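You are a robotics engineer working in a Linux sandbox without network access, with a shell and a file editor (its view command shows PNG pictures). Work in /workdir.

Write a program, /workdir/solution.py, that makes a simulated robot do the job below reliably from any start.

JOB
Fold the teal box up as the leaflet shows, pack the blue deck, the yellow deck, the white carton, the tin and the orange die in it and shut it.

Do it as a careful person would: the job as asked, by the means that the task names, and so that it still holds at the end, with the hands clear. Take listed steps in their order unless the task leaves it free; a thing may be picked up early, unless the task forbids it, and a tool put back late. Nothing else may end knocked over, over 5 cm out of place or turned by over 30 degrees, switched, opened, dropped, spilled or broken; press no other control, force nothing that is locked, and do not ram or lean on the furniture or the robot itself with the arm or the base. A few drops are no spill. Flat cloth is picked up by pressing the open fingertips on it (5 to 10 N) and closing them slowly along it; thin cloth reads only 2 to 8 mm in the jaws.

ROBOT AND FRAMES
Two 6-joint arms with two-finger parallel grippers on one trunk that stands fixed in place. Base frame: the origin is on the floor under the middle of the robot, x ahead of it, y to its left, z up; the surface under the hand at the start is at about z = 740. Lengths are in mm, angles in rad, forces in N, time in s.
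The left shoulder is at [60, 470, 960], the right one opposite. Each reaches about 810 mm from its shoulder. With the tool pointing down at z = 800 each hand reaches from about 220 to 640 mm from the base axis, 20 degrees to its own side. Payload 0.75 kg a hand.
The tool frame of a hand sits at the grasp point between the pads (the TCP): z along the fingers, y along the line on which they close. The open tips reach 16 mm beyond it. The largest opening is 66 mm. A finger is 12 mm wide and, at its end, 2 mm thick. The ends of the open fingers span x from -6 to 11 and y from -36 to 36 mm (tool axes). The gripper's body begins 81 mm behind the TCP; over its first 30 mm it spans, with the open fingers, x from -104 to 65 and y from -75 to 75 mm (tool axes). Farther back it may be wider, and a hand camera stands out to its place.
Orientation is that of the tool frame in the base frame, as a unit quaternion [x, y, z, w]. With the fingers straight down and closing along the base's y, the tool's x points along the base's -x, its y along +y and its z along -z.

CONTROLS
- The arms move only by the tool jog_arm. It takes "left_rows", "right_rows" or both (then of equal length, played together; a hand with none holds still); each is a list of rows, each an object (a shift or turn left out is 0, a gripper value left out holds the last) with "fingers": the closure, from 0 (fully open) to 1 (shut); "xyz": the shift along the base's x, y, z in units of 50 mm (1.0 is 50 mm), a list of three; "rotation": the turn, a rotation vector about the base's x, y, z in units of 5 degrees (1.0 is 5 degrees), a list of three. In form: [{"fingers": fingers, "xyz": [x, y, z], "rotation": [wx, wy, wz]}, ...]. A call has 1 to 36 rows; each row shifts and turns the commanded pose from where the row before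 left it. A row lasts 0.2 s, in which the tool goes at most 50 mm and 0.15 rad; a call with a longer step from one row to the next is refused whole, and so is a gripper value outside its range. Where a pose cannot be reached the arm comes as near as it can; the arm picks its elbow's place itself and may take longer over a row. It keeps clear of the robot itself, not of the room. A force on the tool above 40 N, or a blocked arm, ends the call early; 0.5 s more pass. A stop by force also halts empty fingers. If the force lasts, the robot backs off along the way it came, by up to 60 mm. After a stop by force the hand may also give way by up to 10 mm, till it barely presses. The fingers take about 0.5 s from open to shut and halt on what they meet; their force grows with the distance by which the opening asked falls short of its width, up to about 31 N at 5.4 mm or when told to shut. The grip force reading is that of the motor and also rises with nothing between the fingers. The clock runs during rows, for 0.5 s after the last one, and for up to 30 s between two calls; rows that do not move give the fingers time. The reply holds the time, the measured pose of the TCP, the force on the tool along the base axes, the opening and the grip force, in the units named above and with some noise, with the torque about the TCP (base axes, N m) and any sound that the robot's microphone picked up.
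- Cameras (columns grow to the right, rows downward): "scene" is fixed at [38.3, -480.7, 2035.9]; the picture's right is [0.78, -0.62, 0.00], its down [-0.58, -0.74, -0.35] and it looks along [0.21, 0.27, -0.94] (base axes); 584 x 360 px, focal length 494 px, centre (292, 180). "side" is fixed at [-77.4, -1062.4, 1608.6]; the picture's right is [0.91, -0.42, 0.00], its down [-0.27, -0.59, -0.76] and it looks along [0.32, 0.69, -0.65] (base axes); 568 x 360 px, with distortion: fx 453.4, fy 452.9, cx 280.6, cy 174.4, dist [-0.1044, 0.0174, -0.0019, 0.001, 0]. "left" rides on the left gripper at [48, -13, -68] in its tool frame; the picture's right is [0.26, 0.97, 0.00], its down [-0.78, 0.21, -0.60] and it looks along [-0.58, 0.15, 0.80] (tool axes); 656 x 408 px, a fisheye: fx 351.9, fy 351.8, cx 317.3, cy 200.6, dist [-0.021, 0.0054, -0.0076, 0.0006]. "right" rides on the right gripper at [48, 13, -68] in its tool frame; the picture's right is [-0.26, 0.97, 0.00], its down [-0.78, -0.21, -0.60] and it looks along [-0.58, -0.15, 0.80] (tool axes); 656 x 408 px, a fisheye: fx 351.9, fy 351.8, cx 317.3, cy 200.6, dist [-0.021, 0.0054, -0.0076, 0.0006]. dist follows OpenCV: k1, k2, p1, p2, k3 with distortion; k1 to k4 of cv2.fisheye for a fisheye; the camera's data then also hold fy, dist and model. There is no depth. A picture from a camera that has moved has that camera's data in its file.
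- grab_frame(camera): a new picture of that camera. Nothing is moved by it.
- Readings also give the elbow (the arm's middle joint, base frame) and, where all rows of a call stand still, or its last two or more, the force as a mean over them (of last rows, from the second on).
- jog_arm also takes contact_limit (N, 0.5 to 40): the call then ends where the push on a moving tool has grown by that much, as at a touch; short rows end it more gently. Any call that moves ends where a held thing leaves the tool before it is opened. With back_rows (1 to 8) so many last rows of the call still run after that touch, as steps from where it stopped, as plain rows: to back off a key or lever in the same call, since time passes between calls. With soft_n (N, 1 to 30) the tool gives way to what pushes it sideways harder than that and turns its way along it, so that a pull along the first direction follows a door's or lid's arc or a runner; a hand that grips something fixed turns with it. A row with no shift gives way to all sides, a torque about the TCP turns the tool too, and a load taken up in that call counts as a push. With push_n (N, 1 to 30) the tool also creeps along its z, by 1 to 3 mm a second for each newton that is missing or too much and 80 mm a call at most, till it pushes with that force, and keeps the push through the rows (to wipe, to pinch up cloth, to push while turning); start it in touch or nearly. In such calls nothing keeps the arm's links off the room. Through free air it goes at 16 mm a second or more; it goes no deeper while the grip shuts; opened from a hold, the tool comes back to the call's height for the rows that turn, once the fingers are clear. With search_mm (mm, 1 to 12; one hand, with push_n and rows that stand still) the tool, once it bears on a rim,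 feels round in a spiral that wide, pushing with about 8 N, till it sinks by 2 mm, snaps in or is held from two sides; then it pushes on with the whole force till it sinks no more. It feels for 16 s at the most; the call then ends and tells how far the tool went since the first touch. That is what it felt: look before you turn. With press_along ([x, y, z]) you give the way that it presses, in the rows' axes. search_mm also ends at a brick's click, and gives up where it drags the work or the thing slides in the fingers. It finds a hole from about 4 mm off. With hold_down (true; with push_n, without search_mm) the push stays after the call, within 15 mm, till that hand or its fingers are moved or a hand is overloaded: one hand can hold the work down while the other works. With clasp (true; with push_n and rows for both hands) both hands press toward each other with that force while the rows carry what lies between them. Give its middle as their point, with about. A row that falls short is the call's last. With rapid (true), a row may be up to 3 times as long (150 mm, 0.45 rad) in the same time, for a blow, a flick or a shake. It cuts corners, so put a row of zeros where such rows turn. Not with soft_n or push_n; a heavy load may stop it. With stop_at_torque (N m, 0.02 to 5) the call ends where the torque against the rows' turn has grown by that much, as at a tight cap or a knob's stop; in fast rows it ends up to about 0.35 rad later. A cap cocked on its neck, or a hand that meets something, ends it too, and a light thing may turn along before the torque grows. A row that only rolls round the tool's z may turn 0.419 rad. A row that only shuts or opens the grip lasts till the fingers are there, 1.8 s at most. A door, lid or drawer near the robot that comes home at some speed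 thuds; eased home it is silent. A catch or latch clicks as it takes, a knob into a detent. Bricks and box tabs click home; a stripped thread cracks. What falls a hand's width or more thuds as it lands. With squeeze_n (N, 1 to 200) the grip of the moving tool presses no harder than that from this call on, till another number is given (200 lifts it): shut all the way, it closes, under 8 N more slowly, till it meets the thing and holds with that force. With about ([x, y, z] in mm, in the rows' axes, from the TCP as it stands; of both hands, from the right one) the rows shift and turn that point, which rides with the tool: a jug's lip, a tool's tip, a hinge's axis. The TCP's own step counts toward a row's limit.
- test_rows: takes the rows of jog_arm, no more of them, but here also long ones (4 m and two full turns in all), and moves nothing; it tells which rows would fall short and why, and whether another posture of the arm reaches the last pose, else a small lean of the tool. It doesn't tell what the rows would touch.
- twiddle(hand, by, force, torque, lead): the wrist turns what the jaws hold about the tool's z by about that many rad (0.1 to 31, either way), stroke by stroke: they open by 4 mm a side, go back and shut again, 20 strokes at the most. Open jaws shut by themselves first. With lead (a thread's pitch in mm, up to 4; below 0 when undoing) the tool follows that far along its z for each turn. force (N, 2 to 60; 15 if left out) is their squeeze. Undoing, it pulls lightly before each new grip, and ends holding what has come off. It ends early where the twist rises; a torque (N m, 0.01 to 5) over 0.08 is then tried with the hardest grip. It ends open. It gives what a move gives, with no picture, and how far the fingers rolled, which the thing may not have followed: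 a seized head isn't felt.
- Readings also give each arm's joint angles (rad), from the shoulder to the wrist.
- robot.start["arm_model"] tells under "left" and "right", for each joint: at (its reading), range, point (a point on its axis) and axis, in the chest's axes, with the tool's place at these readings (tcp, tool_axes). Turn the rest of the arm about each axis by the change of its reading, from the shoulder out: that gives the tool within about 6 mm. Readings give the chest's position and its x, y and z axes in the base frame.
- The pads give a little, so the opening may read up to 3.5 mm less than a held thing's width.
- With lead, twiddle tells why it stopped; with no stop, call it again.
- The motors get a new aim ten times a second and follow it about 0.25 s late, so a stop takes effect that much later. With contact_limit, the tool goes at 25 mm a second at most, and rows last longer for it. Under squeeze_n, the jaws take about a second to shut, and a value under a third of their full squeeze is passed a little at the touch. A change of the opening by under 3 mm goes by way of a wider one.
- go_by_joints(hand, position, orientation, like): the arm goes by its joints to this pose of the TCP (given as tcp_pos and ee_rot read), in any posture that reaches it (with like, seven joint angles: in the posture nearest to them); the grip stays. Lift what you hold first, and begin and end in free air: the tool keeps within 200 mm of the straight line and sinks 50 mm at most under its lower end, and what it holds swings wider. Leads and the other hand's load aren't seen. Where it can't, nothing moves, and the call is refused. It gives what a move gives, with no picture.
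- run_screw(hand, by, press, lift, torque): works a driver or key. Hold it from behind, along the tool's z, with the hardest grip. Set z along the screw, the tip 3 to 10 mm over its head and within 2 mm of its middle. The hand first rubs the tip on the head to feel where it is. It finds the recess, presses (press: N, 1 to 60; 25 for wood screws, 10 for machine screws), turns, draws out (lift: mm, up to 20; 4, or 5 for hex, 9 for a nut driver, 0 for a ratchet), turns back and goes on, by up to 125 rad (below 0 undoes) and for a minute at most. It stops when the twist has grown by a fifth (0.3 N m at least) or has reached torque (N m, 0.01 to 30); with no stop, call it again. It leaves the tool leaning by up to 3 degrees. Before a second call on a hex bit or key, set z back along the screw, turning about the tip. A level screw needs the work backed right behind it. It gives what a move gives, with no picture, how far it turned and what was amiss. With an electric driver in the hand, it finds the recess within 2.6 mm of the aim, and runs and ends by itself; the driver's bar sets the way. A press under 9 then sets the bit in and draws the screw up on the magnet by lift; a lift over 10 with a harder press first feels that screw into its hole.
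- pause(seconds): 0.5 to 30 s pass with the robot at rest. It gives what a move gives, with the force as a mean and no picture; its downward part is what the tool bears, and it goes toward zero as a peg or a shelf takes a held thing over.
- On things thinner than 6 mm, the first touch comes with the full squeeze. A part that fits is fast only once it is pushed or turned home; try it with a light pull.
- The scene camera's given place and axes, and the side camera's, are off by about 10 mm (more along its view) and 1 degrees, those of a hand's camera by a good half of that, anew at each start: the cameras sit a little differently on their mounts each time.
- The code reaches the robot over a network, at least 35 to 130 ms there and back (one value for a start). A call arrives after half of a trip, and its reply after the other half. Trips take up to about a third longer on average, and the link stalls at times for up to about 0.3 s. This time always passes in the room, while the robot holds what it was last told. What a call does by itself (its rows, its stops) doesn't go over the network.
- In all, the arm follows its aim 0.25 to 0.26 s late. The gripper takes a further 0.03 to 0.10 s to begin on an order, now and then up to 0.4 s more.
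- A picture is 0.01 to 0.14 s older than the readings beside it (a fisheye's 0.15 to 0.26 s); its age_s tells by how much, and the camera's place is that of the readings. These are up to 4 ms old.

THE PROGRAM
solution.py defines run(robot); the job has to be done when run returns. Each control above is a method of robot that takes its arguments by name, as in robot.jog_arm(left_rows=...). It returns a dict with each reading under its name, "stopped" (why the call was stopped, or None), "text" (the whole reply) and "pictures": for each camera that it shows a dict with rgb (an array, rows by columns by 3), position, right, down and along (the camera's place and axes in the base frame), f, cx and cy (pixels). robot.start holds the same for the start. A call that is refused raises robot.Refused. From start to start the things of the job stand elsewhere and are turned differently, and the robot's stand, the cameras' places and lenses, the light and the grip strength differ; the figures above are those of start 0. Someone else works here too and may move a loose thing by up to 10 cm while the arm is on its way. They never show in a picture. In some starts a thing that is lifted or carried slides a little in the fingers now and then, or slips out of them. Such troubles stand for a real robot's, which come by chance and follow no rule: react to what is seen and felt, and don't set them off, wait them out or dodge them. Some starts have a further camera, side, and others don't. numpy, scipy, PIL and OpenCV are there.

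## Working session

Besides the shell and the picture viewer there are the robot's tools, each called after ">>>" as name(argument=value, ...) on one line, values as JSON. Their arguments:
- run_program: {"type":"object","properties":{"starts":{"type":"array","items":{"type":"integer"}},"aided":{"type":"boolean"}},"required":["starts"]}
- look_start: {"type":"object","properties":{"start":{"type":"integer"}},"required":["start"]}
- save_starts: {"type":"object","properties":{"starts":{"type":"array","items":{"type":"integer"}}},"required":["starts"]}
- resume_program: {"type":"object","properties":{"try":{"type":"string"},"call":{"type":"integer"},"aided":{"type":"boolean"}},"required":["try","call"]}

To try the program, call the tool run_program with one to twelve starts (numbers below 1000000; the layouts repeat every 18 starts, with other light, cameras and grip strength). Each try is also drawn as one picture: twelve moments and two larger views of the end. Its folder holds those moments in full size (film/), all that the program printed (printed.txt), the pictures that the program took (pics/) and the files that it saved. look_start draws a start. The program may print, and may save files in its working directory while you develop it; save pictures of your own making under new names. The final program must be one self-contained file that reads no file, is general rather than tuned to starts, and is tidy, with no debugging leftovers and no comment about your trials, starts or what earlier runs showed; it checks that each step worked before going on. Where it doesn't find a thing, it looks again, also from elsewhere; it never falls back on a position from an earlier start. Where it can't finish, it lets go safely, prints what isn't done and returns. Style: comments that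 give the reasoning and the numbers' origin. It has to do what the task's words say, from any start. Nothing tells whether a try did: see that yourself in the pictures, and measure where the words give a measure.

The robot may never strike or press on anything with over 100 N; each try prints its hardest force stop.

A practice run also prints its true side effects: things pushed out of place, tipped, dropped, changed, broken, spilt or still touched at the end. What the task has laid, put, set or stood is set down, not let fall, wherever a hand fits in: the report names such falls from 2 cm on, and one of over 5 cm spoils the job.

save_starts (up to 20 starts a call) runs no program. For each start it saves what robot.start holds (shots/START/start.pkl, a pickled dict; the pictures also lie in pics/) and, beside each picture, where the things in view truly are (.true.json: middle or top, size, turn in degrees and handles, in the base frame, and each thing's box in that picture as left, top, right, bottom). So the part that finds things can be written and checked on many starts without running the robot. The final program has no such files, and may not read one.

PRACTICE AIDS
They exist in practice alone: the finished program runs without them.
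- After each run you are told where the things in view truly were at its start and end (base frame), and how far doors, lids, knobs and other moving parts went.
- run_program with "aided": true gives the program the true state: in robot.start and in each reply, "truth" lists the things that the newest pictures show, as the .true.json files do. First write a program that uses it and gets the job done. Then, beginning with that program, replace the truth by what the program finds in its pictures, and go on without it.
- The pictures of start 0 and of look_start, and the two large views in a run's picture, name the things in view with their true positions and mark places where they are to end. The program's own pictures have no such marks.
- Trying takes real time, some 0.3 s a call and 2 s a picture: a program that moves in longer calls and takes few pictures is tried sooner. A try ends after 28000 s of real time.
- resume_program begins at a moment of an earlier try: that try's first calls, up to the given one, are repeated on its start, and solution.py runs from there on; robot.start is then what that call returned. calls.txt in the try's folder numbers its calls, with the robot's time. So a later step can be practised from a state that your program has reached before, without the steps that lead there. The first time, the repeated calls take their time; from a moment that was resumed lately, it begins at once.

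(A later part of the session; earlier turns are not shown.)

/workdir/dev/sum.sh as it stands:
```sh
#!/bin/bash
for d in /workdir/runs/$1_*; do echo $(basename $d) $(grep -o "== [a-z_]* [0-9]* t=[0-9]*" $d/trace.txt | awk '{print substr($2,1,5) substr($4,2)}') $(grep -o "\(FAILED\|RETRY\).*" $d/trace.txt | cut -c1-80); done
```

>>> run_program(starts=[23,401,180,218,309,260,333,444,553,610,721,816], aided=true)

```text
start 23: the program ran to its end; ended at 1254 s after 440 calls; force stops 1, the hardest at 40 N; side effects: none; picture: runs/074_start23/film.png
truly, at the start (base frame, mm): teal box middle [368.0, -314.0, 741.0], turned -178.0 degrees; blue deck middle [468.0, -48.0, 758.0], turned -175.0 degrees; teal box inside top [368.0, -316.0, 743.0], turned -178.0 degrees; yellow deck middle [372.0, -52.0, 758.0], turned 178.0 degrees; white carton middle [368.0, 48.0, 762.0], turned -173.0 degrees; tin middle [464.0, 52.0, 761.0], turned -178.0 degrees; orange die middle [412.0, 140.0, 761.0], turned -164.0 degrees; red parts board middle [416.0, 45.0, 744.0], turned -178.0 degrees; teal box inner wall middle [362.0, -162.0, 741.0], turned to 0.0 degrees (shut 90.0, open 0.0); teal box front wall middle [364.0, -211.0, 741.0], turned to -0.0 degrees (shut 90.0, open 0.0); teal box right side middle [250.0, -319.0, 741.0], turned to 0.0 degrees (shut 90.0, open 0.0); teal box wall top middle [363.0, -186.0, 741.0], turned to -0.0 degrees (shut 90.0, open 0.0); teal box right front ear middle [246.0, -214.0, 741.0], turned to -0.0 degrees (shut 90.0, open 0.0); teal box back wall middle [372.0, -417.0, 741.0], turned to -0.0 degrees (shut 90.0, open 0.0); teal box right back ear middle [254.0, -421.0, 741.0], turned to 0.0 degrees (shut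 90.0, open 0.0); teal box left side middle [486.0, -309.0, 741.0], turned to 0.0 degrees (shut 90.0, open 0.0)
truly, at the end (base frame, mm): teal box middle [367.0, -206.0, 741.0], turned -179.0 degrees; blue deck middle [407.0, -230.0, 752.0], turned -177.0 degrees; teal box inside top [367.0, -207.0, 743.0], turned -179.0 degrees; yellow deck middle [331.0, -230.0, 752.0], turned 178.0 degrees; white carton middle [426.0, -162.0, 765.0], turned -179.0 degrees; tin middle [320.0, -166.0, 755.0], turned 152.0 degrees; orange die middle [370.0, -176.0, 755.0], turned -179.0 degrees; teal box lid flap middle [370.0, -389.0, 920.0], turned to 53.4 degrees (shut 90.0, open 0.0); teal box right lid wing middle [276.0, -345.0, 849.0], turned to 86.7 degrees (shut 90.0, open 0.0); teal box lid middle [370.0, -357.0, 838.0], turned to 14.3 degrees (shut 90.0, open 0.0); teal box left lid wing middle [462.0, -343.0, 849.0], turned to 89.1 degrees (shut 90.0, open 0.0); teal box back wall middle [369.0, -302.0, 757.0], turned to 45.1 degrees (shut 90.0, open 0.0); teal box right back ear middle [296.0, -284.0, 763.0], turned to 92.2 degrees (shut 90.0, open 0.0); teal box left back ear middle [441.0, -283.0, 763.0], turned to 89.0 degrees (shut 90.0, open 0.0); teal box right side middle [271.0, -207.0, 763.0], turned to 89.1 degrees (shut 90.0, open 0.0)
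truly, parts that move: teal box inner wall turns from 90 (shut) to 0 (open) degrees: 0 at the start, 0 to 109.8 on the way, 97.5 at the end; teal box front wall turns from 90 (shut) to 0 (open) degrees: -0 at the start, -0.6 to 91.5 on the way, 89.4 at the end; teal box right side turns from 90 (shut) to 0 (open) degrees: 0 at the start, 0 to 140.1 on the way, 89.1 at the end; teal box wall top turns from 90 (shut) to 0 (open) degrees: -0 at the start, -0 to 96.8 on the way, 81.5 at the end; teal box right front ear turns from 90 (shut) to 0 (open) degrees: -0 at the start, -8.3 to 140.1 on the way, 89.5 at the end; teal box back wall turns from 90 (shut) to 0 (open) degrees: -0 at the start, -1.6 to 91.5 on the way, 45.1 at the end; teal box right back ear turns from 90 (shut) to 0 (open) degrees: 0 at the start, -8.6 to 155.8 on the way, 92.2 at the end; teal box left side turns from 90 (shut) to 0 (open) degrees: 0 at the start, 0 to 140.7 on the way, 88.7 at the end

start 401: the program ran to its end; ended at 2548 s after 988 calls; force stops 12, the hardest at 49 N; side effects: goods board was pushed out of place; picture: runs/074_start401/film.png
truly, at the start (base frame, mm): teal box middle [368.0, -314.0, 741.0], turned -178.0 degrees; blue deck middle [468.0, -48.0, 758.0], turned -175.0 degrees; teal box inside top [368.0, -316.0, 743.0], turned -178.0 degrees; yellow deck middle [372.0, -52.0, 758.0], turned 178.0 degrees; white carton middle [368.0, 48.0, 762.0], turned -173.0 degrees; tin middle [464.0, 52.0, 761.0], turned -178.0 degrees; orange die middle [412.0, 140.0, 761.0], turned -164.0 degrees; teal box left side middle [486.0, -309.0, 741.0], turned to 0.0 degrees (shut 90.0, open 0.0); teal box back wall middle [372.0, -417.0, 741.0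], turned to -0.0 degrees (shut 90.0, open 0.0); teal box left back ear middle [490.0, -412.0, 741.0], turned to 0.0 degrees (shut 90.0, open 0.0); teal box front wall middle [364.0, -211.0, 741.0], turned to -0.0 degrees (shut 90.0, open 0.0); teal box left front ear middle [481.0, -204.0, 741.0], turned to -0.0 degrees (shut 90.0, open 0.0); teal box wall top middle [363.0, -186.0, 741.0], turned to -0.0 degrees (shut 90.0, open 0.0); teal box right side middle [250.0, -319.0, 741.0], turned to 0.0 degrees (shut 90.0, open 0.0); red parts board middle [416.0, 45.0, 744.0], turned -178.0 degrees; teal box inner wall middle [362.0, -162.0, 741.0], turned to 0.0 degrees (shut 90.0, open 0.0)
truly, at the end (base frame, mm): teal box middle [340.0, -55.0, 741.0], turned 169.0 degrees; blue deck middle [374.0, -90.0, 752.0], turned 167.0 degrees; teal box inside top [339.0, -56.0, 743.0], turned 169.0 degrees; yellow deck middle [301.0, -80.0, 752.0], turned 169.0 degrees; white carton middle [413.0, -25.0, 756.0], turned 166.0 degrees; tin middle [301.0, -10.0, 755.0], turned 143.0 degrees; orange die middle [350.0, -23.0, 755.0], turned 169.0 degrees; teal box lid flap middle [325.0, -126.0, 933.0], turned to -59.6 degrees (shut 90.0, open 0.0); teal box lid middle [323.0, -138.0, 848.0], turned to 57.0 degrees (shut 90.0, open 0.0); teal box left lid wing middle [417.0, -140.0, 846.0], turned to 85.6 degrees (shut 90.0, open 0.0); teal box right lid wing middle [235.0, -104.0, 846.0], turned to 87.3 degrees (shut 90.0, open 0.0); teal box wall top middle [355.0, 22.0, 785.0], turned to 85.0 degrees (shut 90.0, open 0.0); teal box back wall middle [321.0, -148.0, 758.0], turned to 50.9 degrees (shut 90.0, open 0.0); teal box left back ear middle [395.0, -146.0, 763.0],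 turned to 87.9 degrees (shut 90.0, open 0.0); teal box right front ear middle [287.0, 36.0, 763.0], turned to 89.5 degrees (shut 90.0, open 0.0); teal box front wall middle [356.0, 26.0, 763.0], turned to 89.3 degrees (shut 90.0, open 0.0)
truly, parts that move: teal box left side turns from 90 (shut) to 0 (open) degrees: 0 at the start, 0 to 139.9 on the way, 89.1 at the end; teal box back wall turns from 90 (shut) to 0 (open) degrees: -0 at the start, -1.2 to 91.3 on the way, 50.9 at the end; teal box left back ear turns from 90 (shut) to 0 (open) degrees: 0 at the start, -8.3 to 148.7 on the way, 87.9 at the end; teal box front wall turns from 90 (shut) to 0 (open) degrees: -0 at the start, -0.9 to 91.5 on the way, 89.3 at the end; teal box left front ear turns from 90 (shut) to 0 (open) degrees: -0 at the start, -8 to 129.1 on the way, 89.5 at the end; teal box wall top turns from 90 (shut) to 0 (open) degrees: -0 at the start, -0.1 to 96.7 on the way, 85 at the end; teal box right side turns from 90 (shut) to 0 (open) degrees: 0 at the start, 0 to 138.2 on the way, 89 at the end; teal box inner wall turns from 90 (shut) to 0 (open) degrees: 0 at the start, 0 to 108.6 on the way, 94 at the end
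FAILED shut the lid would not stay shut

start 180: the program ran to its end; ended at 1153 s after 404 calls; force stops 0; side effects: none; picture: runs/074_start180/film.png
truly, at the start (base frame, mm): teal box middle [360.0, -231.0, 741.0], turned -180.0 degrees; blue deck middle [529.0, 149.0, 758.0], turned -88.0 degrees; teal box inside top [360.0, -233.0, 743.0], turned -180.0 degrees; yellow deck middle [528.0, 53.0, 758.0], turned -95.0 degrees; white carton middle [428.0, 54.0, 762.0], turned -86.0 degrees; tin middle [429.0, 150.0, 761.0], turned -91.0 degrees; orange die middle [338.0, 103.0, 761.0], turned -77.0 degrees; teal box front wall middle [360.0, -128.0, 741.0], turned to -0.0 degrees (shut 90.0, open 0.0); teal box wall top middle [360.0, -103.0, 741.0], turned to -0.0 degrees (shut 90.0, open 0.0); teal box left side middle [478.0, -231.0, 741.0], turned to 0.0 degrees (shut 90.0, open 0.0); teal box right side middle [242.0, -232.0, 741.0], turned to 0.0 degrees (shut 90.0, open 0.0); teal box back wall middle [360.0, -335.0, 741.0], turned to -0.0 degrees (shut 90.0, open 0.0); teal box inner wall middle [360.0, -79.0, 741.0], turned to 0.0 degrees (shut 90.0, open 0.0); teal box left front ear middle [478.0, -126.0, 741.0], turned to -0.0 degrees (shut 90.0, open 0.0); teal box right front ear middle [242.0, -126.0, 741.0], turned to -0.0 degrees (shut 90.0, open 0.0); red parts board middle [433.0, 102.0, 744.0], turned -91.0 degrees
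truly, at the end (base frame, mm): teal box middle [358.0, -107.0, 741.0], turned -180.0 degrees; blue deck middle [396.0, -144.0, 752.0], turned -180.0 degrees; teal box inside top [358.0, -109.0, 743.0], turned -180.0 degrees; yellow deck middle [327.0, -145.0, 752.0], turned 179.0 degrees; white carton middle [411.0, -78.0, 756.0], turned 178.0 degrees; tin middle [312.0, -79.0, 755.0], turned -121.0 degrees; orange die middle [362.0, -82.0, 755.0], turned -89.0 degrees
truly, parts that move: teal box front wall turns from 90 (shut) to 0 (open) degrees: -0 at the start, -0 to 91.4 on the way, 89.4 at the end; teal box wall top turns from 90 (shut) to 0 (open) degrees: -0 at the start, -0 to 96.9 on the way, 82.2 at the end; teal box left side turns from 90 (shut) to 0 (open) degrees: 0 at the start, 0 to 140.5 on the way, 89.2 at the end; teal box right side turns from 90 (shut) to 0 (open) degrees: 0 at the start, 0 to 139.3 on the way, 89.2 at the end; teal box back wall turns from 90 (shut) to 0 (open) degrees: -0 at the start, -1.1 to 90.8 on the way, 87.1 at the end; teal box inner wall turns from 90 (shut) to 0 (open) degrees: 0 at the start, 0 to 108.7 on the way, 96.8 at the end; teal box left front ear turns from 90 (shut) to 0 (open) degrees: -0 at the start, -9.1 to 127 on the way, 89.5 at the end; teal box right front ear turns from 90 (shut) to 0 (open) degrees: -0 at the start, -9.8 to 137.3 on the way, 89.5 at the end

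start 218: the program ran to its end; ended at 1161 s after 409 calls; force stops 0; side effects: none; picture: runs/074_start218/film.png
truly, at the start (base frame, mm): teal box middle [419.0, -180.0, 741.0], turned 177.0 degrees; blue deck middle [484.0, 151.0, 758.0], turned -87.0 degrees; teal box inside top [418.0, -182.0, 743.0], turned 177.0 degrees; yellow deck middle [483.0, 55.0, 758.0], turned -94.0 degrees; white carton middle [383.0, 56.0, 762.0], turned -85.0 degrees; tin middle [384.0, 152.0, 761.0], turned -90.0 degrees; orange die middle [293.0, 104.0, 761.0], turned -76.0 degrees; red parts board middle [388.0, 104.0, 744.0], turned -90.0 degrees; teal box back wall middle [413.0, -283.0, 741.0], turned to -0.0 degrees (shut 90.0, open 0.0); teal box left side middle [537.0, -187.0, 741.0], turned to 0.0 degrees (shut 90.0, open 0.0); teal box left back ear middle [531.0, -289.0, 741.0], turned to 0.0 degrees (shut 90.0, open 0.0); teal box right side middle [301.0, -174.0, 741.0], turned to 0.0 degrees (shut 90.0, open 0.0); teal box front wall middle [424.0, -77.0, 741.0], turned to -0.0 degrees (shut 90.0, open 0.0); teal box right back ear middle [295.0, -276.0, 741.0], turned to 0.0 degrees (shut 90.0, open 0.0); teal box wall top middle [425.0, -52.0, 741.0], turned to -0.0 degrees (shut 90.0, open 0.0); teal box lid middle [408.0, -381.0, 741.0], turned to 0.0 degrees (shut 90.0, open 0.0)
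truly, at the end (base frame, mm): teal box middle [340.0, -95.0, 741.0], turned 179.0 degrees; blue deck middle [380.0, -134.0, 752.0], turned 179.0 degrees; teal box inside top [340.0, -96.0, 743.0], turned 179.0 degrees; yellow deck middle [309.0, -132.0, 752.0], turned 179.0 degrees; white carton middle [383.0, 56.0, 762.0], turned -85.0 degrees; tin middle [384.0, 152.0, 761.0], turned -90.0 degrees; orange die middle [293.0, 104.0, 761.0], turned -76.0 degrees; teal box lid flap middle [337.0, -335.0, 873.0], turned to 55.7 degrees (shut 90.0, open 0.0); teal box wall top middle [340.0, -16.0, 785.0], turned to 80.7 degrees (shut 90.0, open 0.0); teal box front wall middle [340.0, -13.0, 763.0], turned to 89.4 degrees (shut 90.0, open 0.0); teal box inner wall middle [340.0, -20.0, 764.0], turned to 98.2 degrees (shut 90.0, open 0.0); red parts board middle [388.0, 104.0, 744.0], turned -90.0 degrees; teal box right front ear middle [271.0, -16.0, 763.0], turned to 89.5 degrees (shut 90.0, open 0.0); teal box lid middle [338.0, -274.0, 811.0], turned to -0.3 degrees (shut 90.0, open 0.0); teal box right lid wing middle [247.0, -265.0, 826.0], turned to 92.2 degrees (shut 90.0, open 0.0); teal box left lid wing middle [430.0, -267.0, 826.0], turned to 89.5 degrees (shut 90.0, open 0.0)
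truly, parts that move: teal box back wall turns from 90 (shut) to 0 (open) degrees: -0 at the start, -1.1 to 35.8 on the way, 35.8 at the end; teal box left side turns from 90 (shut) to 0 (open) degrees: 0 at the start, 0 to 140 on the way, 88.6 at the end; teal box left back ear turns from 90 (shut) to 0 (open) degrees: 0 at the start, -8.4 to 149.8 on the way, 88.6 at the end; teal box right side turns from 90 (shut) to 0 (open) degrees: 0 at the start, 0 to 139.1 on the way, 89.4 at the end; teal box front wall turns from 90 (shut) to 0 (open) degrees: -0 at the start, -0 to 91.4 on the way, 89.4 at the end; teal box right back ear turns from 90 (shut) to 0 (open) degrees: 0 at the start, -6.8 to 154.7 on the way, 90.7 at the end; teal box wall top turns from 90 (shut) to 0 (open) degrees: -0 at the start, -0 to 95.7 on the way, 80.7 at the end; teal box lid turns from 90 (shut) to 0 (open) degrees: 0 at the start, -5.3 to 15.8 on the way, -0.3 at the end
FAILED pack the white carton is not in its place in the box

start 309: the program ran to its end; ended at 1080 s after 375 calls; force stops 0; side effects: none; picture: runs/074_start309/film.png
truly, at the start (base frame, mm): teal box middle [432.0, -218.0, 741.0], turned 163.0 degrees; blue deck middle [347.0, 253.0, 758.0], turned 4.0 degrees; teal box inside top [431.0, -219.0, 743.0], turned 163.0 degrees; yellow deck middle [443.0, 254.0, 758.0], turned -3.0 degrees; white carton middle [444.0, 154.0, 762.0], turned 6.0 degrees; tin middle [348.0, 153.0, 761.0], turned 1.0 degrees; orange die middle [397.0, 63.0, 761.0], turned 15.0 degrees; red parts board middle [396.0, 158.0, 744.0], turned 1.0 degrees; teal box right side middle [319.0, -183.0, 741.0], turned to 0.0 degrees (shut 90.0, open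 0.0); teal box right front ear middle [350.0, -82.0, 741.0], turned to -0.0 degrees (shut 90.0, open 0.0); teal box inner wall middle [477.0, -72.0, 741.0], turned to 0.0 degrees (shut 90.0, open 0.0); teal box front wall middle [463.0, -119.0, 741.0], turned to -0.0 degrees (shut 90.0, open 0.0); teal box right back ear middle [289.0, -281.0, 741.0], turned to 0.0 degrees (shut 90.0, open 0.0); teal box wall top middle [470.0, -95.0, 741.0], turned to -0.0 degrees (shut 90.0, open 0.0); teal box back wall middle [401.0, -316.0, 741.0], turned to -0.0 degrees (shut 90.0, open 0.0); teal box right lid wing middle [268.0, -380.0, 741.0], turned to 0.0 degrees (shut 90.0, open 0.0)
truly, at the end (base frame, mm): teal box middle [356.0, -88.0, 741.0], turned -178.0 degrees; blue deck middle [396.0, -125.0, 752.0], turned 1.0 degrees; teal box inside top [356.0, -89.0, 743.0], turned -178.0 degrees; yellow deck middle [328.0, -127.0, 752.0], turned 2.0 degrees; white carton middle [410.0, -53.0, 756.0], turned 2.0 degrees; tin middle [312.0, -58.0, 755.0], turned -28.0 degrees; orange die middle [362.0, -58.0, 755.0], turned 3.0 degrees
truly, parts that move: teal box right side turns from 90 (shut) to 0 (open) degrees: 0 at the start, 0 to 139.1 on the way, 89.5 at the end; teal box right front ear turns from 90 (shut) to 0 (open) degrees: -0 at the start, -9.5 to 137.5 on the way, 89.5 at the end; teal box inner wall turns from 90 (shut) to 0 (open) degrees: 0 at the start, 0 to 108.3 on the way, 96.6 at the end; teal box front wall turns from 90 (shut) to 0 (open) degrees: -0 at the start, -0 to 91.4 on the way, 89.4 at the end; teal box right back ear turns from 90 (shut) to 0 (open) degrees: 0 at the start, -9.4 to 153.4 on the way, 89.7 at the end; teal box wall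 top turns from 90 (shut) to 0 (open) degrees: -0 at the start, -0 to 96.5 on the way, 82.4 at the end; teal box back wall turns from 90 (shut) to 0 (open) degrees: -0 at the start, -1 to 90.7 on the way, 87.3 at the end; teal box right lid wing turns from 90 (shut) to 0 (open) degrees: 0 at the start, -0.1 to 160.2 on the way, 90.7 at the end

start 260: the program ran to its end; ended at 1121 s after 393 calls; force stops 1, the hardest at 40 N; side effects: none; picture: runs/074_start260/film.png
truly, at the start (base frame, mm): teal box middle [404.0, -155.0, 741.0], turned -165.0 degrees; blue deck middle [535.0, 201.0, 758.0], turned -88.0 degrees; teal box inside top [404.0, -157.0, 743.0], turned -165.0 degrees; yellow deck middle [534.0, 105.0, 758.0], turned -95.0 degrees; white carton middle [434.0, 106.0, 762.0], turned -86.0 degrees; tin middle [435.0, 202.0, 761.0], turned -91.0 degrees; orange die middle [344.0, 155.0, 761.0], turned -77.0 degrees; red parts board middle [439.0, 154.0, 744.0], turned -91.0 degrees; teal box right front ear middle [263.0, -84.0, 741.0], turned to -0.0 degrees (shut 90.0, open 0.0); teal box right side middle [290.0, -186.0, 741.0], turned to 0.0 degrees (shut 90.0, open 0.0); teal box inner wall middle [364.0, -8.0, 741.0], turned to 0.0 degrees (shut 90.0, open 0.0); teal box front wall middle [377.0, -55.0, 741.0], turned to -0.0 degrees (shut 90.0, open 0.0); teal box wall top middle [371.0, -31.0, 741.0], turned to -0.0 degrees (shut 90.0, open 0.0); teal box right back ear middle [316.0, -285.0, 741.0], turned to 0.0 degrees (shut 90.0, open 0.0); teal box left front ear middle [491.0, -23.0, 741.0], turned to -0.0 degrees (shut 90.0, open 0.0); teal box back wall middle [430.0, -255.0, 741.0], turned to -0.0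 degrees (shut 90.0, open 0.0)
truly, at the end (base frame, mm): teal box middle [355.0, -58.0, 741.0], turned -179.0 degrees; blue deck middle [393.0, -93.0, 752.0], turned -179.0 degrees; teal box inside top [355.0, -60.0, 743.0], turned -179.0 degrees; yellow deck middle [321.0, -94.0, 752.0], turned 180.0 degrees; white carton middle [406.0, -26.0, 756.0], turned -179.0 degrees; tin middle [309.0, -25.0, 755.0], turned -119.0 degrees; orange die middle [357.0, -35.0, 755.0], turned -89.0 degrees
truly, parts that move: teal box right front ear turns from 90 (shut) to 0 (open) degrees: -0 at the start, -7 to 136.8 on the way, 89.5 at the end; teal box right side turns from 90 (shut) to 0 (open) degrees: 0 at the start, 0 to 139.4 on the way, 89.4 at the end; teal box inner wall turns from 90 (shut) to 0 (open) degrees: 0 at the start, 0 to 108.6 on the way, 97.3 at the end; teal box front wall turns from 90 (shut) to 0 (open) degrees: -0 at the start, -0 to 91.5 on the way, 89.4 at the end; teal box wall top turns from 90 (shut) to 0 (open) degrees: -0 at the start, -0 to 97 on the way, 81.6 at the end; teal box right back ear turns from 90 (shut) to 0 (open) degrees: 0 at the start, -7.1 to 153.9 on the way, 89.3 at the end; teal box left front ear turns from 90 (shut) to 0 (open) degrees: -0 at the start, -9.9 to 133.4 on the way, 89.5 at the end; teal box back wall turns from 90 (shut) to 0 (open) degrees: -0 at the start, -1.5 to 90.9 on the way, 87.3 at the end

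start 333: the program ran to its end; ended at 1293 s after 452 calls; force stops 3, the hardest at 44 N; side effects: none; picture: runs/074_start333/film.png
truly, at the start (base frame, mm): teal box middle [399.0, -182.0, 741.0], turned -162.0 degrees; blue deck middle [493.0, 206.0, 758.0], turned -87.0 degrees; teal box inside top [399.0, -184.0, 743.0], turned -162.0 degrees; yellow deck middle [493.0, 110.0, 758.0], turned -94.0 degrees; white carton middle [393.0, 110.0, 762.0], turned -85.0 degrees; tin middle [393.0, 206.0, 761.0], turned -90.0 degrees; orange die middle [303.0, 158.0, 761.0], turned -76.0 degrees; teal box right front ear middle [255.0, -118.0, 741.0], turned to -0.0 degrees (shut 90.0, open 0.0); teal box inner wall middle [353.0, -37.0, 741.0], turned to 0.0 degrees (shut 90.0, open 0.0); teal box wall top middle [360.0, -60.0, 741.0], turned to -0.0 degrees (shut 90.0, open 0.0); teal box front wall middle [368.0, -84.0, 741.0], turned to -0.0 degrees (shut 90.0, open 0.0); teal box right side middle [286.0, -218.0, 741.0], turned to 0.0 degrees (shut 90.0, open 0.0); teal box left front ear middle [480.0, -46.0, 741.0], turned to -0.0 degrees (shut 90.0, open 0.0); red t-shirt middle [640.0, 374.0, 776.0]; red parts board middle [398.0, 158.0, 744.0], turned -90.0 degrees; teal box left side middle [512.0, -147.0, 741.0], turned to 0.0 degrees (shut 90.0, open 0.0)
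truly, at the end (base frame, mm): teal box middle [365.0, -41.0, 741.0], turned -178.0 degrees; blue deck middle [406.0, -76.0, 752.0], turned -176.0 degrees; teal box inside top [365.0, -42.0, 743.0], turned -178.0 degrees; yellow deck middle [337.0, -80.0, 752.0], turned -179.0 degrees; white carton middle [416.0, -9.0, 756.0], turned -178.0 degrees; tin middle [317.0, -11.0, 755.0], turned -117.0 degrees; orange die middle [368.0, -14.0, 755.0], turned -88.0 degrees; yellow t-shirt middle [656.0, -634.0, 776.0]; blue wash tub middle [648.0, -638.0, 762.0], turned 90.0 degrees
truly, parts that move: teal box right front ear turns from 90 (shut) to 0 (open) degrees: -0 at the start, -6.8 to 133.9 on the way, 89.5 at the end; teal box inner wall turns from 90 (shut) to 0 (open) degrees: 0 at the start, 0 to 109.2 on the way, 88 at the end; teal box wall top turns from 90 (shut) to 0 (open) degrees: -0 at the start, -0 to 97.8 on the way, 91 at the end; teal box front wall turns from 90 (shut) to 0 (open) degrees: -0 at the start, -0 to 91.4 on the way, 89.3 at the end; teal box right side turns from 90 (shut) to 0 (open) degrees: 0 at the start, 0 to 139.3 on the way, 89.3 at the end; teal box left front ear turns from 90 (shut) to 0 (open) degrees: -0 at the start, -9.4 to 124 on the way, 89.5 at the end; teal box left side turns from 90 (shut) to 0 (open) degrees: 0 at the start, 0 to 140.6 on the way, 89.3 at the end; teal box right lid wing turns from 90 (shut) to 0 (open) degrees: 0 at the start, 0 to 161.3 on the way, 89.6 at the end

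start 444: the program ran to its end; ended at 1145 s after 416 calls; force stops 1, the hardest at 40 N; side effects: none; picture: runs/074_start444/film.png
truly, at the start (base frame, mm): teal box middle [396.0, -99.0, 741.0], turned 172.0 degrees; blue deck middle [479.0, 253.0, 758.0], turned -84.0 degrees; teal box inside top [396.0, -100.0, 743.0], turned 172.0 degrees; yellow deck middle [485.0, 157.0, 758.0], turned -91.0 degrees; white carton middle [385.0, 151.0, 762.0], turned -82.0 degrees; tin middle [379.0, 247.0, 761.0], turned -87.0 degrees; orange die middle [292.0, 194.0, 761.0], turned -73.0 degrees; teal box right side middle [279.0, -81.0, 741.0], turned to 0.0 degrees (shut 90.0, open 0.0); teal box front wall middle [411.0, 3.0, 741.0], turned to -0.0 degrees (shut 90.0, open 0.0); red parts board middle [387.0, 199.0, 744.0], turned -87.0 degrees; teal box right front ear middle [295.0, 23.0, 741.0], turned to -0.0 degrees (shut 90.0, open 0.0); teal box wall top middle [415.0, 28.0, 741.0], turned to -0.0 degrees (shut 90.0, open 0.0); teal box back wall middle [381.0, -201.0, 741.0], turned to -0.0 degrees (shut 90.0, open 0.0); teal box right back ear middle [264.0, -183.0, 741.0], turned to 0.0 degrees (shut 90.0, open 0.0); teal box inner wall middle [419.0, 52.0, 741.0], turned to 0.0 degrees (shut 90.0, open 0.0); teal box left side middle [513.0, -116.0, 741.0], turned to 0.0 degrees (shut 90.0, open 0.0)
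truly, at the end (base frame, mm): teal box middle [354.0, -57.0, 741.0], turned -179.0 degrees; blue deck middle [396.0, -89.0, 752.0], turned -178.0 degrees; teal box inside top [354.0, -58.0, 743.0], turned -179.0 degrees; yellow deck middle [325.0, -90.0, 752.0], turned 180.0 degrees; white carton middle [406.0, -22.0, 756.0], turned -179.0 degrees; tin middle [310.0, -27.0, 755.0], turned -116.0 degrees; orange die middle [359.0, -29.0, 755.0], turned -89.0 degrees; yellow t-shirt middle [662.0, -587.0, 776.0]; blue wash tub middle [657.0, -591.0, 762.0], turned 89.0 degrees; red t-shirt middle [640.0, 424.0, 776.0]; white wash tub middle [648.0, 428.0, 762.0], turned 90.0 degrees
truly, parts that move: teal box right side turns from 90 (shut) to 0 (open) degrees: 0 at the start, 0 to 139.8 on the way, 89.5 at the end; teal box front wall turns from 90 (shut) to 0 (open) degrees: -0 at the start, -0 to 91.3 on the way, 89.4 at the end; teal box right front ear turns from 90 (shut) to 0 (open) degrees: -0 at the start, -7.8 to 130.5 on the way, 89.5 at the end; teal box wall top turns from 90 (shut) to 0 (open) degrees: -0 at the start, -0 to 96.8 on the way, 83.2 at the end; teal box back wall turns from 90 (shut) to 0 (open) degrees: -0 at the start, -1.4 to 91 on the way, 87.9 at the end; teal box right back ear turns from 90 (shut) to 0 (open) degrees: 0 at the start, -8.1 to 154.3 on the way, 90.6 at the end; teal box inner wall turns from 90 (shut) to 0 (open) degrees: 0 at the start, 0 to 109.2 on the way, 95.8 at the end; teal box left side turns from 90 (shut) to 0 (open) degrees: 0 at the start, 0 to 140.7 on the way, 89.5 at the end

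start 553: the program ran to its end; ended at 1173 s after 410 calls; force stops 2, the hardest at 40 N; side effects: none; picture: runs/074_start553/film.png
truly, at the start (base frame, mm): teal box middle [342.0, -179.0, 741.0], turned -155.0 degrees; blue deck middle [495.0, 199.0, 758.0], turned -87.0 degrees; teal box inside top [342.0, -181.0, 743.0], turned -155.0 degrees; yellow deck middle [495.0, 103.0, 758.0], turned -94.0 degrees; white carton middle [395.0, 103.0, 762.0], turned -85.0 degrees; tin middle [395.0, 199.0, 761.0], turned -90.0 degrees; orange die middle [305.0, 151.0, 761.0], turned -76.0 degrees; red parts board middle [400.0, 151.0, 744.0], turned -90.0 degrees; teal box left front ear middle [403.0, -34.0, 741.0], turned to -0.0 degrees (shut 90.0, open 0.0); teal box inner wall middle [276.0, -41.0, 741.0], turned to 0.0 degrees (shut 90.0, open 0.0); teal box front wall middle [297.0, -86.0, 741.0], turned to -0.0 degrees (shut 90.0, open 0.0); teal box wall top middle [287.0, -63.0, 741.0], turned to -0.0 degrees (shut 90.0, open 0.0); teal box right front ear middle [190.0, -135.0, 741.0], turned to -0.0 degrees (shut 90.0, open 0.0); teal box right side middle [235.0, -230.0, 741.0], turned to 0.0 degrees (shut 90.0, open 0.0); red t-shirt middle [640.0, 374.0, 776.0]; teal box left side middle [448.0, -129.0, 741.0], turned to 0.0 degrees (shut 90.0, open 0.0)
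truly, at the end (base frame, mm): teal box middle [351.0, -57.0, 741.0], turned -179.0 degrees; blue deck middle [391.0, -93.0, 752.0], turned -178.0 degrees; teal box inside top [351.0, -59.0, 743.0], turned -179.0 degrees; yellow deck middle [319.0, -93.0, 752.0], turned -178.0 degrees; white carton middle [400.0, -26.0, 756.0], turned -179.0 degrees; tin middle [306.0, -30.0, 755.0], turned -118.0 degrees; orange die middle [354.0, -32.0, 755.0], turned -88.0 degrees; yellow t-shirt middle [656.0, -634.0, 776.0]; blue wash tub middle [648.0, -638.0, 762.0], turned 90.0 degrees; red t-shirt middle [640.0, 374.0, 776.0]
truly, parts that move: teal box left front ear turns from 90 (shut) to 0 (open) degrees: -0 at the start, -8.1 to 130.1 on the way, 89.5 at the end; teal box inner wall turns from 90 (shut) to 0 (open) degrees: 0 at the start, 0 to 109 on the way, 96.8 at the end; teal box front wall turns from 90 (shut) to 0 (open) degrees: -0 at the start, -0 to 91.5 on the way, 89.4 at the end; teal box wall top turns from 90 (shut) to 0 (open) degrees: -0 at the start, -0 to 97.8 on the way, 82.2 at the end; teal box right front ear turns from 90 (shut) to 0 (open) degrees: -0 at the start, -9.5 to 132.5 on the way, 89.5 at the end; teal box right side turns from 90 (shut) to 0 (open) degrees: 0 at the start, 0 to 139.1 on the way, 89.3 at the end; teal box left side turns from 90 (shut) to 0 (open) degrees: 0 at the start, 0 to 140 on the way, 89.3 at the end; teal box right lid wing turns from 90 (shut) to 0 (open) degrees: 0 at the start, 0 to 163.9 on the way, 92.4 at the end

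start 610: the program ran to its end; ended at 1203 s after 424 calls; force stops 1, the hardest at 40 N; side effects: none; picture: runs/074_start610/film.png
truly, at the start (base frame, mm): teal box middle [492.0, -250.0, 741.0], turned -160.0 degrees; blue deck middle [593.0, 156.0, 758.0], turned -87.0 degrees; teal box inside top [493.0, -251.0, 743.0], turned -160.0 degrees; yellow deck middle [593.0, 60.0, 758.0], turned -94.0 degrees; white carton middle [493.0, 60.0, 762.0], turned -85.0 degrees; tin middle [493.0, 156.0, 761.0], turned -90.0 degrees; orange die middle [403.0, 108.0, 761.0], turned -76.0 degrees; teal box right front ear middle [345.0, -191.0, 741.0], turned to -0.0 degrees (shut 90.0, open 0.0); teal box right side middle [381.0, -290.0, 741.0], turned to 0.0 degrees (shut 90.0, open 0.0); teal box front wall middle [457.0, -152.0, 741.0], turned to -0.0 degrees (shut 90.0, open 0.0); teal box wall top middle [449.0, -129.0, 741.0], turned to -0.0 degrees (shut 90.0, open 0.0); teal box inner wall middle [440.0, -106.0, 741.0], turned to 0.0 degrees (shut 90.0, open 0.0); teal box right back ear middle [416.0, -386.0, 741.0], turned to 0.0 degrees (shut 90.0, open 0.0); teal box back wall middle [527.0, -347.0, 741.0], turned to -0.0 degrees (shut 90.0, open 0.0); teal box left front ear middle [567.0, -110.0, 741.0], turned to -0.0 degrees (shut 90.0, open 0.0); teal box left side middle [603.0, -209.0, 741.0], turned to 0.0 degrees (shut 90.0, open 0.0)
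truly, at the end (base frame, mm): teal box middle [348.0, -90.0, 741.0], turned -179.0 degrees; blue deck middle [389.0, -126.0, 752.0], turned -180.0 degrees; teal box inside top [348.0, -92.0, 743.0], turned -179.0 degrees; yellow deck middle [315.0, -128.0, 752.0], turned 180.0 degrees; white carton middle [403.0, -59.0, 756.0], turned 179.0 degrees; orange die middle [352.0, -64.0, 755.0], turned -87.0 degrees
truly, parts that move: teal box right front ear turns from 90 (shut) to 0 (open) degrees: -0 at the start, -7.2 to 135.3 on the way, 89.5 at the end; teal box right side turns from 90 (shut) to 0 (open) degrees: 0 at the start, 0 to 139.6 on the way, 89.6 at the end; teal box front wall turns from 90 (shut) to 0 (open) degrees: -0 at the start, -0 to 91.5 on the way, 89.3 at the end; teal box wall top turns from 90 (shut) to 0 (open) degrees: -0 at the start, -0.1 to 95.6 on the way, 88.5 at the end; teal box inner wall turns from 90 (shut) to 0 (open) degrees: 0 at the start, 0 to 108.6 on the way, 90.5 at the end; teal box right back ear turns from 90 (shut) to 0 (open) degrees: 0 at the start, -7.5 to 154.4 on the way, 89.3 at the end; teal box back wall turns from 90 (shut) to 0 (open) degrees: -0 at the start, -1.3 to 90.8 on the way, 87.5 at the end; teal box left front ear turns from 90 (shut) to 0 (open) degrees: -0 at the start, -10.6 to 130.9 on the way, 89.5 at the end

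start 721: the program ran to its end; ended at 1220 s after 427 calls; force stops 1, the hardest at 40 N; side effects: none; picture: runs/074_start721/film.png
truly, at the start (base frame, mm): teal box middle [392.0, -216.0, 741.0], turned 156.0 degrees; blue deck middle [422.0, 71.0, 758.0], turned -176.0 degrees; teal box inside top [391.0, -218.0, 743.0], turned 156.0 degrees; yellow deck middle [326.0, 68.0, 758.0], turned 177.0 degrees; white carton middle [324.0, 168.0, 762.0], turned -174.0 degrees; tin middle [420.0, 171.0, 761.0], turned -179.0 degrees; orange die middle [370.0, 259.0, 761.0], turned -165.0 degrees; teal box right front ear middle [327.0, -72.0, 741.0], turned to -0.0 degrees (shut 90.0, open 0.0); red parts board middle [372.0, 164.0, 744.0], turned -179.0 degrees; teal box right side middle [284.0, -168.0, 741.0], turned to 0.0 degrees (shut 90.0, open 0.0); teal box front wall middle [434.0, -122.0, 741.0], turned to -0.0 degrees (shut 90.0, open 0.0); teal box wall top middle [444.0, -99.0, 741.0], turned to -0.0 degrees (shut 90.0, open 0.0); teal box inner wall middle [454.0, -77.0, 741.0], turned to 0.0 degrees (shut 90.0, open 0.0); teal box right back ear middle [242.0, -262.0, 741.0], turned to 0.0 degrees (shut 90.0, open 0.0); teal box back wall middle [349.0, -311.0, 741.0], turned to -0.0 degrees (shut 90.0, open 0.0); teal box left front ear middle [542.0, -169.0, 741.0], turned to -0.0 degrees (shut 90.0, open 0.0)
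truly, at the end (base frame, mm): teal box middle [359.0, -82.0, 741.0], turned -179.0 degrees; blue deck middle [397.0, -118.0, 752.0], turned -178.0 degrees; teal box inside top [359.0, -83.0, 743.0], turned -179.0 degrees; yellow deck middle [321.0, -118.0, 752.0], turned -178.0 degrees; white carton middle [412.0, -50.0, 756.0], turned -180.0 degrees; tin middle [315.0, -54.0, 755.0], turned 151.0 degrees; orange die middle [364.0, -60.0, 755.0], turned 180.0 degrees
truly, parts that move: teal box right front ear turns from 90 (shut) to 0 (open) degrees: -0 at the start, -6 to 133.2 on the way, 89.5 at the end; teal box right side turns from 90 (shut) to 0 (open) degrees: 0 at the start, 0 to 138.6 on the way, 89.4 at the end; teal box front wall turns from 90 (shut) to 0 (open) degrees: -0 at the start, -0 to 91.3 on the way, 89.4 at the end; teal box wall top turns from 90 (shut) to 0 (open) degrees: -0 at the start, -0 to 97.8 on the way, 81.5 at the end; teal box inner wall turns from 90 (shut) to 0 (open) degrees: 0 at the start, 0 to 108.7 on the way, 97.5 at the end; teal box right back ear turns from 90 (shut) to 0 (open) degrees: 0 at the start, -6.2 to 152.9 on the way, 91.2 at the end; teal box back wall turns from 90 (shut) to 0 (open) degrees: -0 at the start, -1.3 to 90.8 on the way, 88.2 at the end; teal box left front ear turns from 90 (shut) to 0 (open) degrees: -0 at the start, -7.3 to 124.3 on the way, 89.5 at the end

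start 816: the program ran to its end; ended at 1219 s after 439 calls; force stops 2, the hardest at 40 N; side effects: none; picture: runs/074_start816/film.png
truly, at the start (base frame, mm): teal box middle [324.0, -101.0, 741.0], turned -179.0 degrees; blue deck middle [464.0, 252.0, 758.0], turned -83.0 degrees; teal box inside top [324.0, -103.0, 743.0], turned -179.0 degrees; yellow deck middle [470.0, 157.0, 758.0], turned -90.0 degrees; white carton middle [370.0, 150.0, 762.0], turned -81.0 degrees; tin middle [364.0, 246.0, 761.0], turned -86.0 degrees; orange die middle [277.0, 192.0, 761.0], turned -72.0 degrees; teal box front wall middle [322.0, 2.0, 741.0], turned to -0.0 degrees (shut 90.0, open 0.0); teal box wall top middle [322.0, 27.0, 741.0], turned to -0.0 degrees (shut 90.0, open 0.0); teal box inner wall middle [322.0, 51.0, 741.0], turned to 0.0 degrees (shut 90.0, open 0.0); teal box left front ear middle [440.0, 6.0, 741.0], turned to -0.0 degrees (shut 90.0, open 0.0); teal box left side middle [442.0, -99.0, 741.0], turned to 0.0 degrees (shut 90.0, open 0.0); teal box right front ear middle [204.0, 2.0, 741.0], turned to -0.0 degrees (shut 90.0, open 0.0); teal box right side middle [206.0, -103.0, 741.0], turned to 0.0 degrees (shut 90.0, open 0.0); teal box back wall middle [325.0, -204.0, 741.0], turned to -0.0 degrees (shut 90.0, open 0.0); red parts board middle [372.0, 198.0, 744.0], turned -86.0 degrees
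truly, at the end (base frame, mm): teal box middle [345.0, -60.0, 741.0], turned -180.0 degrees; blue deck middle [386.0, -93.0, 752.0], turned -180.0 degrees; teal box inside top [345.0, -62.0, 743.0], turned -180.0 degrees; yellow deck middle [314.0, -92.0, 752.0], turned -180.0 degrees; white carton middle [397.0, -27.0, 756.0], turned -180.0 degrees; tin middle [300.0, -30.0, 755.0], turned -116.0 degrees; orange die middle [349.0, -39.0, 755.0], turned -91.0 degrees; yellow t-shirt middle [607.0, -594.0, 776.0]; blue wash tub middle [599.0, -599.0, 762.0], turned 93.0 degrees; red t-shirt middle [590.0, 424.0, 776.0]; white wash tub middle [598.0, 428.0, 762.0], turned 90.0 degrees
truly, parts that move: teal box front wall turns from 90 (shut) to 0 (open) degrees: -0 at the start, -0 to 91.5 on the way, 89.4 at the end; teal box wall top turns from 90 (shut) to 0 (open) degrees: -0 at the start, -0.1 to 97.1 on the way, 81.9 at the end; teal box inner wall turns from 90 (shut) to 0 (open) degrees: 0 at the start, 0 to 109.1 on the way, 97.1 at the end; teal box left front ear turns from 90 (shut) to 0 (open) degrees: -0 at the start, -9.8 to 130.5 on the way, 89.5 at the end; teal box left side turns from 90 (shut) to 0 (open) degrees: 0 at the start, 0 to 140.8 on the way, 89.2 at the end; teal box right front ear turns from 90 (shut) to 0 (open) degrees: -0 at the start, -8.4 to 136.2 on the way, 89.5 at the end; teal box right side turns from 90 (shut) to 0 (open) degrees: 0 at the start, 0 to 139.8 on the way, 89.2 at the end; teal box back wall turns from 90 (shut) to 0 (open) degrees: -0 at the start, -1.4 to 91 on the way, 88 at the end
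```

```bash
cd /workdir; dev/sum.sh 074 | cut -c1-260; echo; sed -n '/== flap/,$p' runs/074_start23/trace.txt | cut -c1-190; echo ------; sed -n '/== set_down/,$p' runs/074_start218/trace.txt | cut -c1-260 | head -14
```

```text
074_start180 calib=53 make_=53 side_=312 ears=462 front=584 back_=654 raise=710 wings=876 flap=905 set_d=920 pack=1064 shut=1142 finis=1153
074_start218 calib=54 make_=54 side_=331 ears=484 front=594 back_=667 raise=722 wings=861 flap=892 set_d=907 RETRY the white carton is not in its place in the box RETRY the white carton is not in its place in the box RETRY the white carton is not in its place 
074_start23 calib=56 make_=83 side_=368 ears=549 front=671 back_=744 raise=806 wings=953 flap=984 set_d=999 pack=1121 shut=1202 finis=1253
074_start260 calib=56 make_=56 side_=318 ears=488 front=597 back_=671 raise=725 wings=875 flap=905 set_d=920 pack=1036 shut=1110 finis=1120
074_start309 calib=55 make_=55 side_=322 ears=475 front=578 back_=652 raise=705 wings=843 flap=872 set_d=888 pack=995 shut=1068 finis=1079
074_start333 calib=55 make_=55 side_=340 ears=493 front=604 back_=680 raise=733 wings=877 flap=907 set_d=922 pack=1044 shut=1281 finis=1292
074_start401 calib=55 make_=82 side_=350 ears=538 front=652 back_=727 raise=780 wings=987 flap=1016 set_d=1032 pack=1174 RETRY the lid would not stay shut RETRY the lid would not stay shut RETRY the lid would not stay shut FAILED the lid would not stay shut
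074_start444 calib=56 make_=56 side_=280 ears=458 front=579 back_=655 raise=716 wings=887 flap=917 set_d=932 pack=1052 shut=1133 finis=1144
074_start553 calib=57 make_=57 side_=388 ears=541 front=642 back_=719 raise=772 wings=927 flap=957 set_d=972 pack=1089 shut=1162 finis=1173
074_start610 calib=55 make_=55 side_=406 ears=557 front=672 back_=742 raise=794 wings=943 flap=974 set_d=989 pack=1111 shut=1191 finis=1202
074_start721 calib=55 make_=55 side_=359 ears=513 front=629 back_=703 raise=758 wings=941 flap=975 set_d=989 pack=1132 shut=1208 finis=1220
074_start816 calib=55 make_=55 side_=419 ears=566 front=683 back_=752 raise=806 wings=984 flap=1014 set_d=1028 pack=1134 shut=1208 finis=1219

== flap 321 t=984
[327l -59,121,220 o66 SEE 0.96/1064 dz-2 e6,-7,0 L+10 | 356,-93,1 I=98 w-=87 P=57 ]
== set_down 327 t=999
<blue 0.69 95,147,-1 e-5,-2,-2 > right 26 w52 [338r 45,-39,61 o52 SEE 0.83/1154 dz-0 e-1,1,0 B-8 | 356,-93,1 ]
[341r 41,-36,90 o66 SEE 0.62/728 dz-0 e-1,2,0 B-9 | 356,-93,1 ]
<blue 0.51 35,-30,2 e-4,-1,0 > <yell 0.81 10,141,-6 e-4,-1,0 > right 12 w52 [349r -36,-25,59 o52 BLIND 0.57/813 dz-0 e0,2,0 B-9 | 356,-93,1 ]
[352r -35,-40,90 o66 BLIND 0.56/1032 dz0 e0,1,-1 B-8 | 356,-93,1 ]
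<yell 0.74 -38,-37,1 e-2,0,0 > <whit 0.76 25,238,3 e8,-4,0 > left 20 w40 [361l 40,43,70 o40 SEE 0.69/650 dz-3 e5,1,-1 | 356,-93,1 ]
[364l 48,38,87 o66 SEE 0.93/882 dz-3 e4,3,-1 | 361,-101,0 ]
<whit 0.73 51,26,7 e5,-9,5 tilt21 > <tin 0.82 98,247,1 e6,-1,0 > left 12 w45 [374l -47,46,68 o45 SEE 0.95/961 dz-3 e5,-4,-1 | 361,-101,0 ]
[377l -43,32,86 o66 SEE 0.95/1299 dz-3 e5,-1,-1 | 361,-101,0 ]
<tin 0.81 -43,26,0 e3,-1,0 > <oran 0.75 51,343,14 e8,-2,0 > left 20 w24 [384l 3,28,70 o24 SEE 0.80/524 dz-4 e5,-2,-1 | 361,-101,0 ]
[387l 0,25,85 o66 SEE 0.91/1054 dz-3 e5,-1,-1 | 361,-101,0 ]
<oran 0.63 1,28,3 e3,1,2 > == pack 387 t=1121
[389l -28,85,78 o66 SEE 0.80/993 dz-2 e3,-8,-1 | 361,-101,0 ]
[396l -29,80,44 o0 F-3,9,29 | 361,-102,0 ]
[400r -25,-79,43 o0 F-3,-4,4 | 362,-102,0 B=86 ]
[404l -31,151,119 o66 BLIND 0.42/354 dz3 e0,-39,0 B+7 L+69 | 367,-71,-2 L=19 ]
[414l -35,46,84 o38 F0,1,1 | 366,-70,-2 ]
[417l -36,40,62 o38 F-2,5,1 | 366,-70,-2 ]
[420l -33,64,32 o42 F-1,2,1 | 367,-70,-2 ]
[425l -60,87,222 o66 SEE 0.81/1162 dz-4 e7,-10,0 B+54 w-+6 P+31 L+64 | 366,-70,-2 B=47 P=53 L=15 ]
== shut 425 t=1202
board [417.  152.6] 6 [436l -60,173,182 o66 SEE 0.74/779 dz-2 e7,-10,0 w-+6 P+30 L+65 | 367,-206,1 ]
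board [419.  33.] -113 == finish 440 t=1253
------
== set_down 302 t=907
<blue 0.61 137,246,-86 e0,-5,1 > left 36 w52 [310l 39,-16,63 o52 SEE 0.74/787 dz-3 e5,-3,-1 B-8 | 339,-93,0 B=36 be+=89 ]
[313l 37,-27,86 o66 SEE 0.85/979 dz-2 e5,-2,0 B-8 | 340,-94,-1 ]
<blue 0.49 38,-35,0 e3,1,0 > <yell 0.72 135,150,88 e0,-3,1 > left 20 w52 [321l -36,-15,62 o52 SEE 0.80/367 dz-2 e6,-3,0 B-8 | 339,-94,-1 ]
[324l -34,-31,87 o66 SEE 0.94/909 dz-2 e5,-2,1 B-7 | 340,-95,-1 ]
<yell 0.71 -32,-36,0 e3,-1,1 > <whit 0.91 40,151,-86 e3,-2,-1 > <whit 0.79 39,148,-85 e2,-5,0 > <whit 0.93 40,152,-86 e3,-1,-1 > <whit 0.79 40,148,-85 e3,-5,0 > <whit 0.92 40,151,-86 e3,-2,-1 > <whit 0.79 39,148,-85 e2,-5,0 > <whit 0.92 39,151,-86 e2,-2,-1 > <
 [354r -35,-114,258 o66 SEE 0.89/1219 dz1 e6,-2,0 | 340,-95,-1 ]
<whit 0.93 38,152,-85 e3,-2,-1 > <whit 0.81 37,149,-84 e2,-5,0 > <whit 0.91 37,152,-85 e2,-2,-1 > <whit 0.82 37,149,-84 e2,-5,0 > <whit 0.92 38,152,-85 e3,-2,-1 > <whit 0.79 37,149,-84 e2,-5,0 > <whit 0.91 38,152,-85 e3,-2,-1 > <whit 0.80 38,150,-84 e3,-4,0 > 
 [383r -33,-114,257 o66 SEE 0.88/1211 dz1 e6,-3,0 | 340,-95,-1 ]
<whit 0.90 38,152,-85 e3,-2,-1 > <whit 0.80 37,148,-83 e2,-6,1 > <whit 0.93 38,152,-85 e3,-2,-1 > <whit 0.81 38,149,-84 e3,-5,0 > <whit 0.91 38,152,-84 e3,-2,0 > <whit 0.77 37,148,-83 e2,-6,1 > <whit 0.93 38,152,-85 e3,-3,-1 > <whit 0.80 37,149,-84 e2,-6,0 > R
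 FAILED the white carton is not in its place in the box
```

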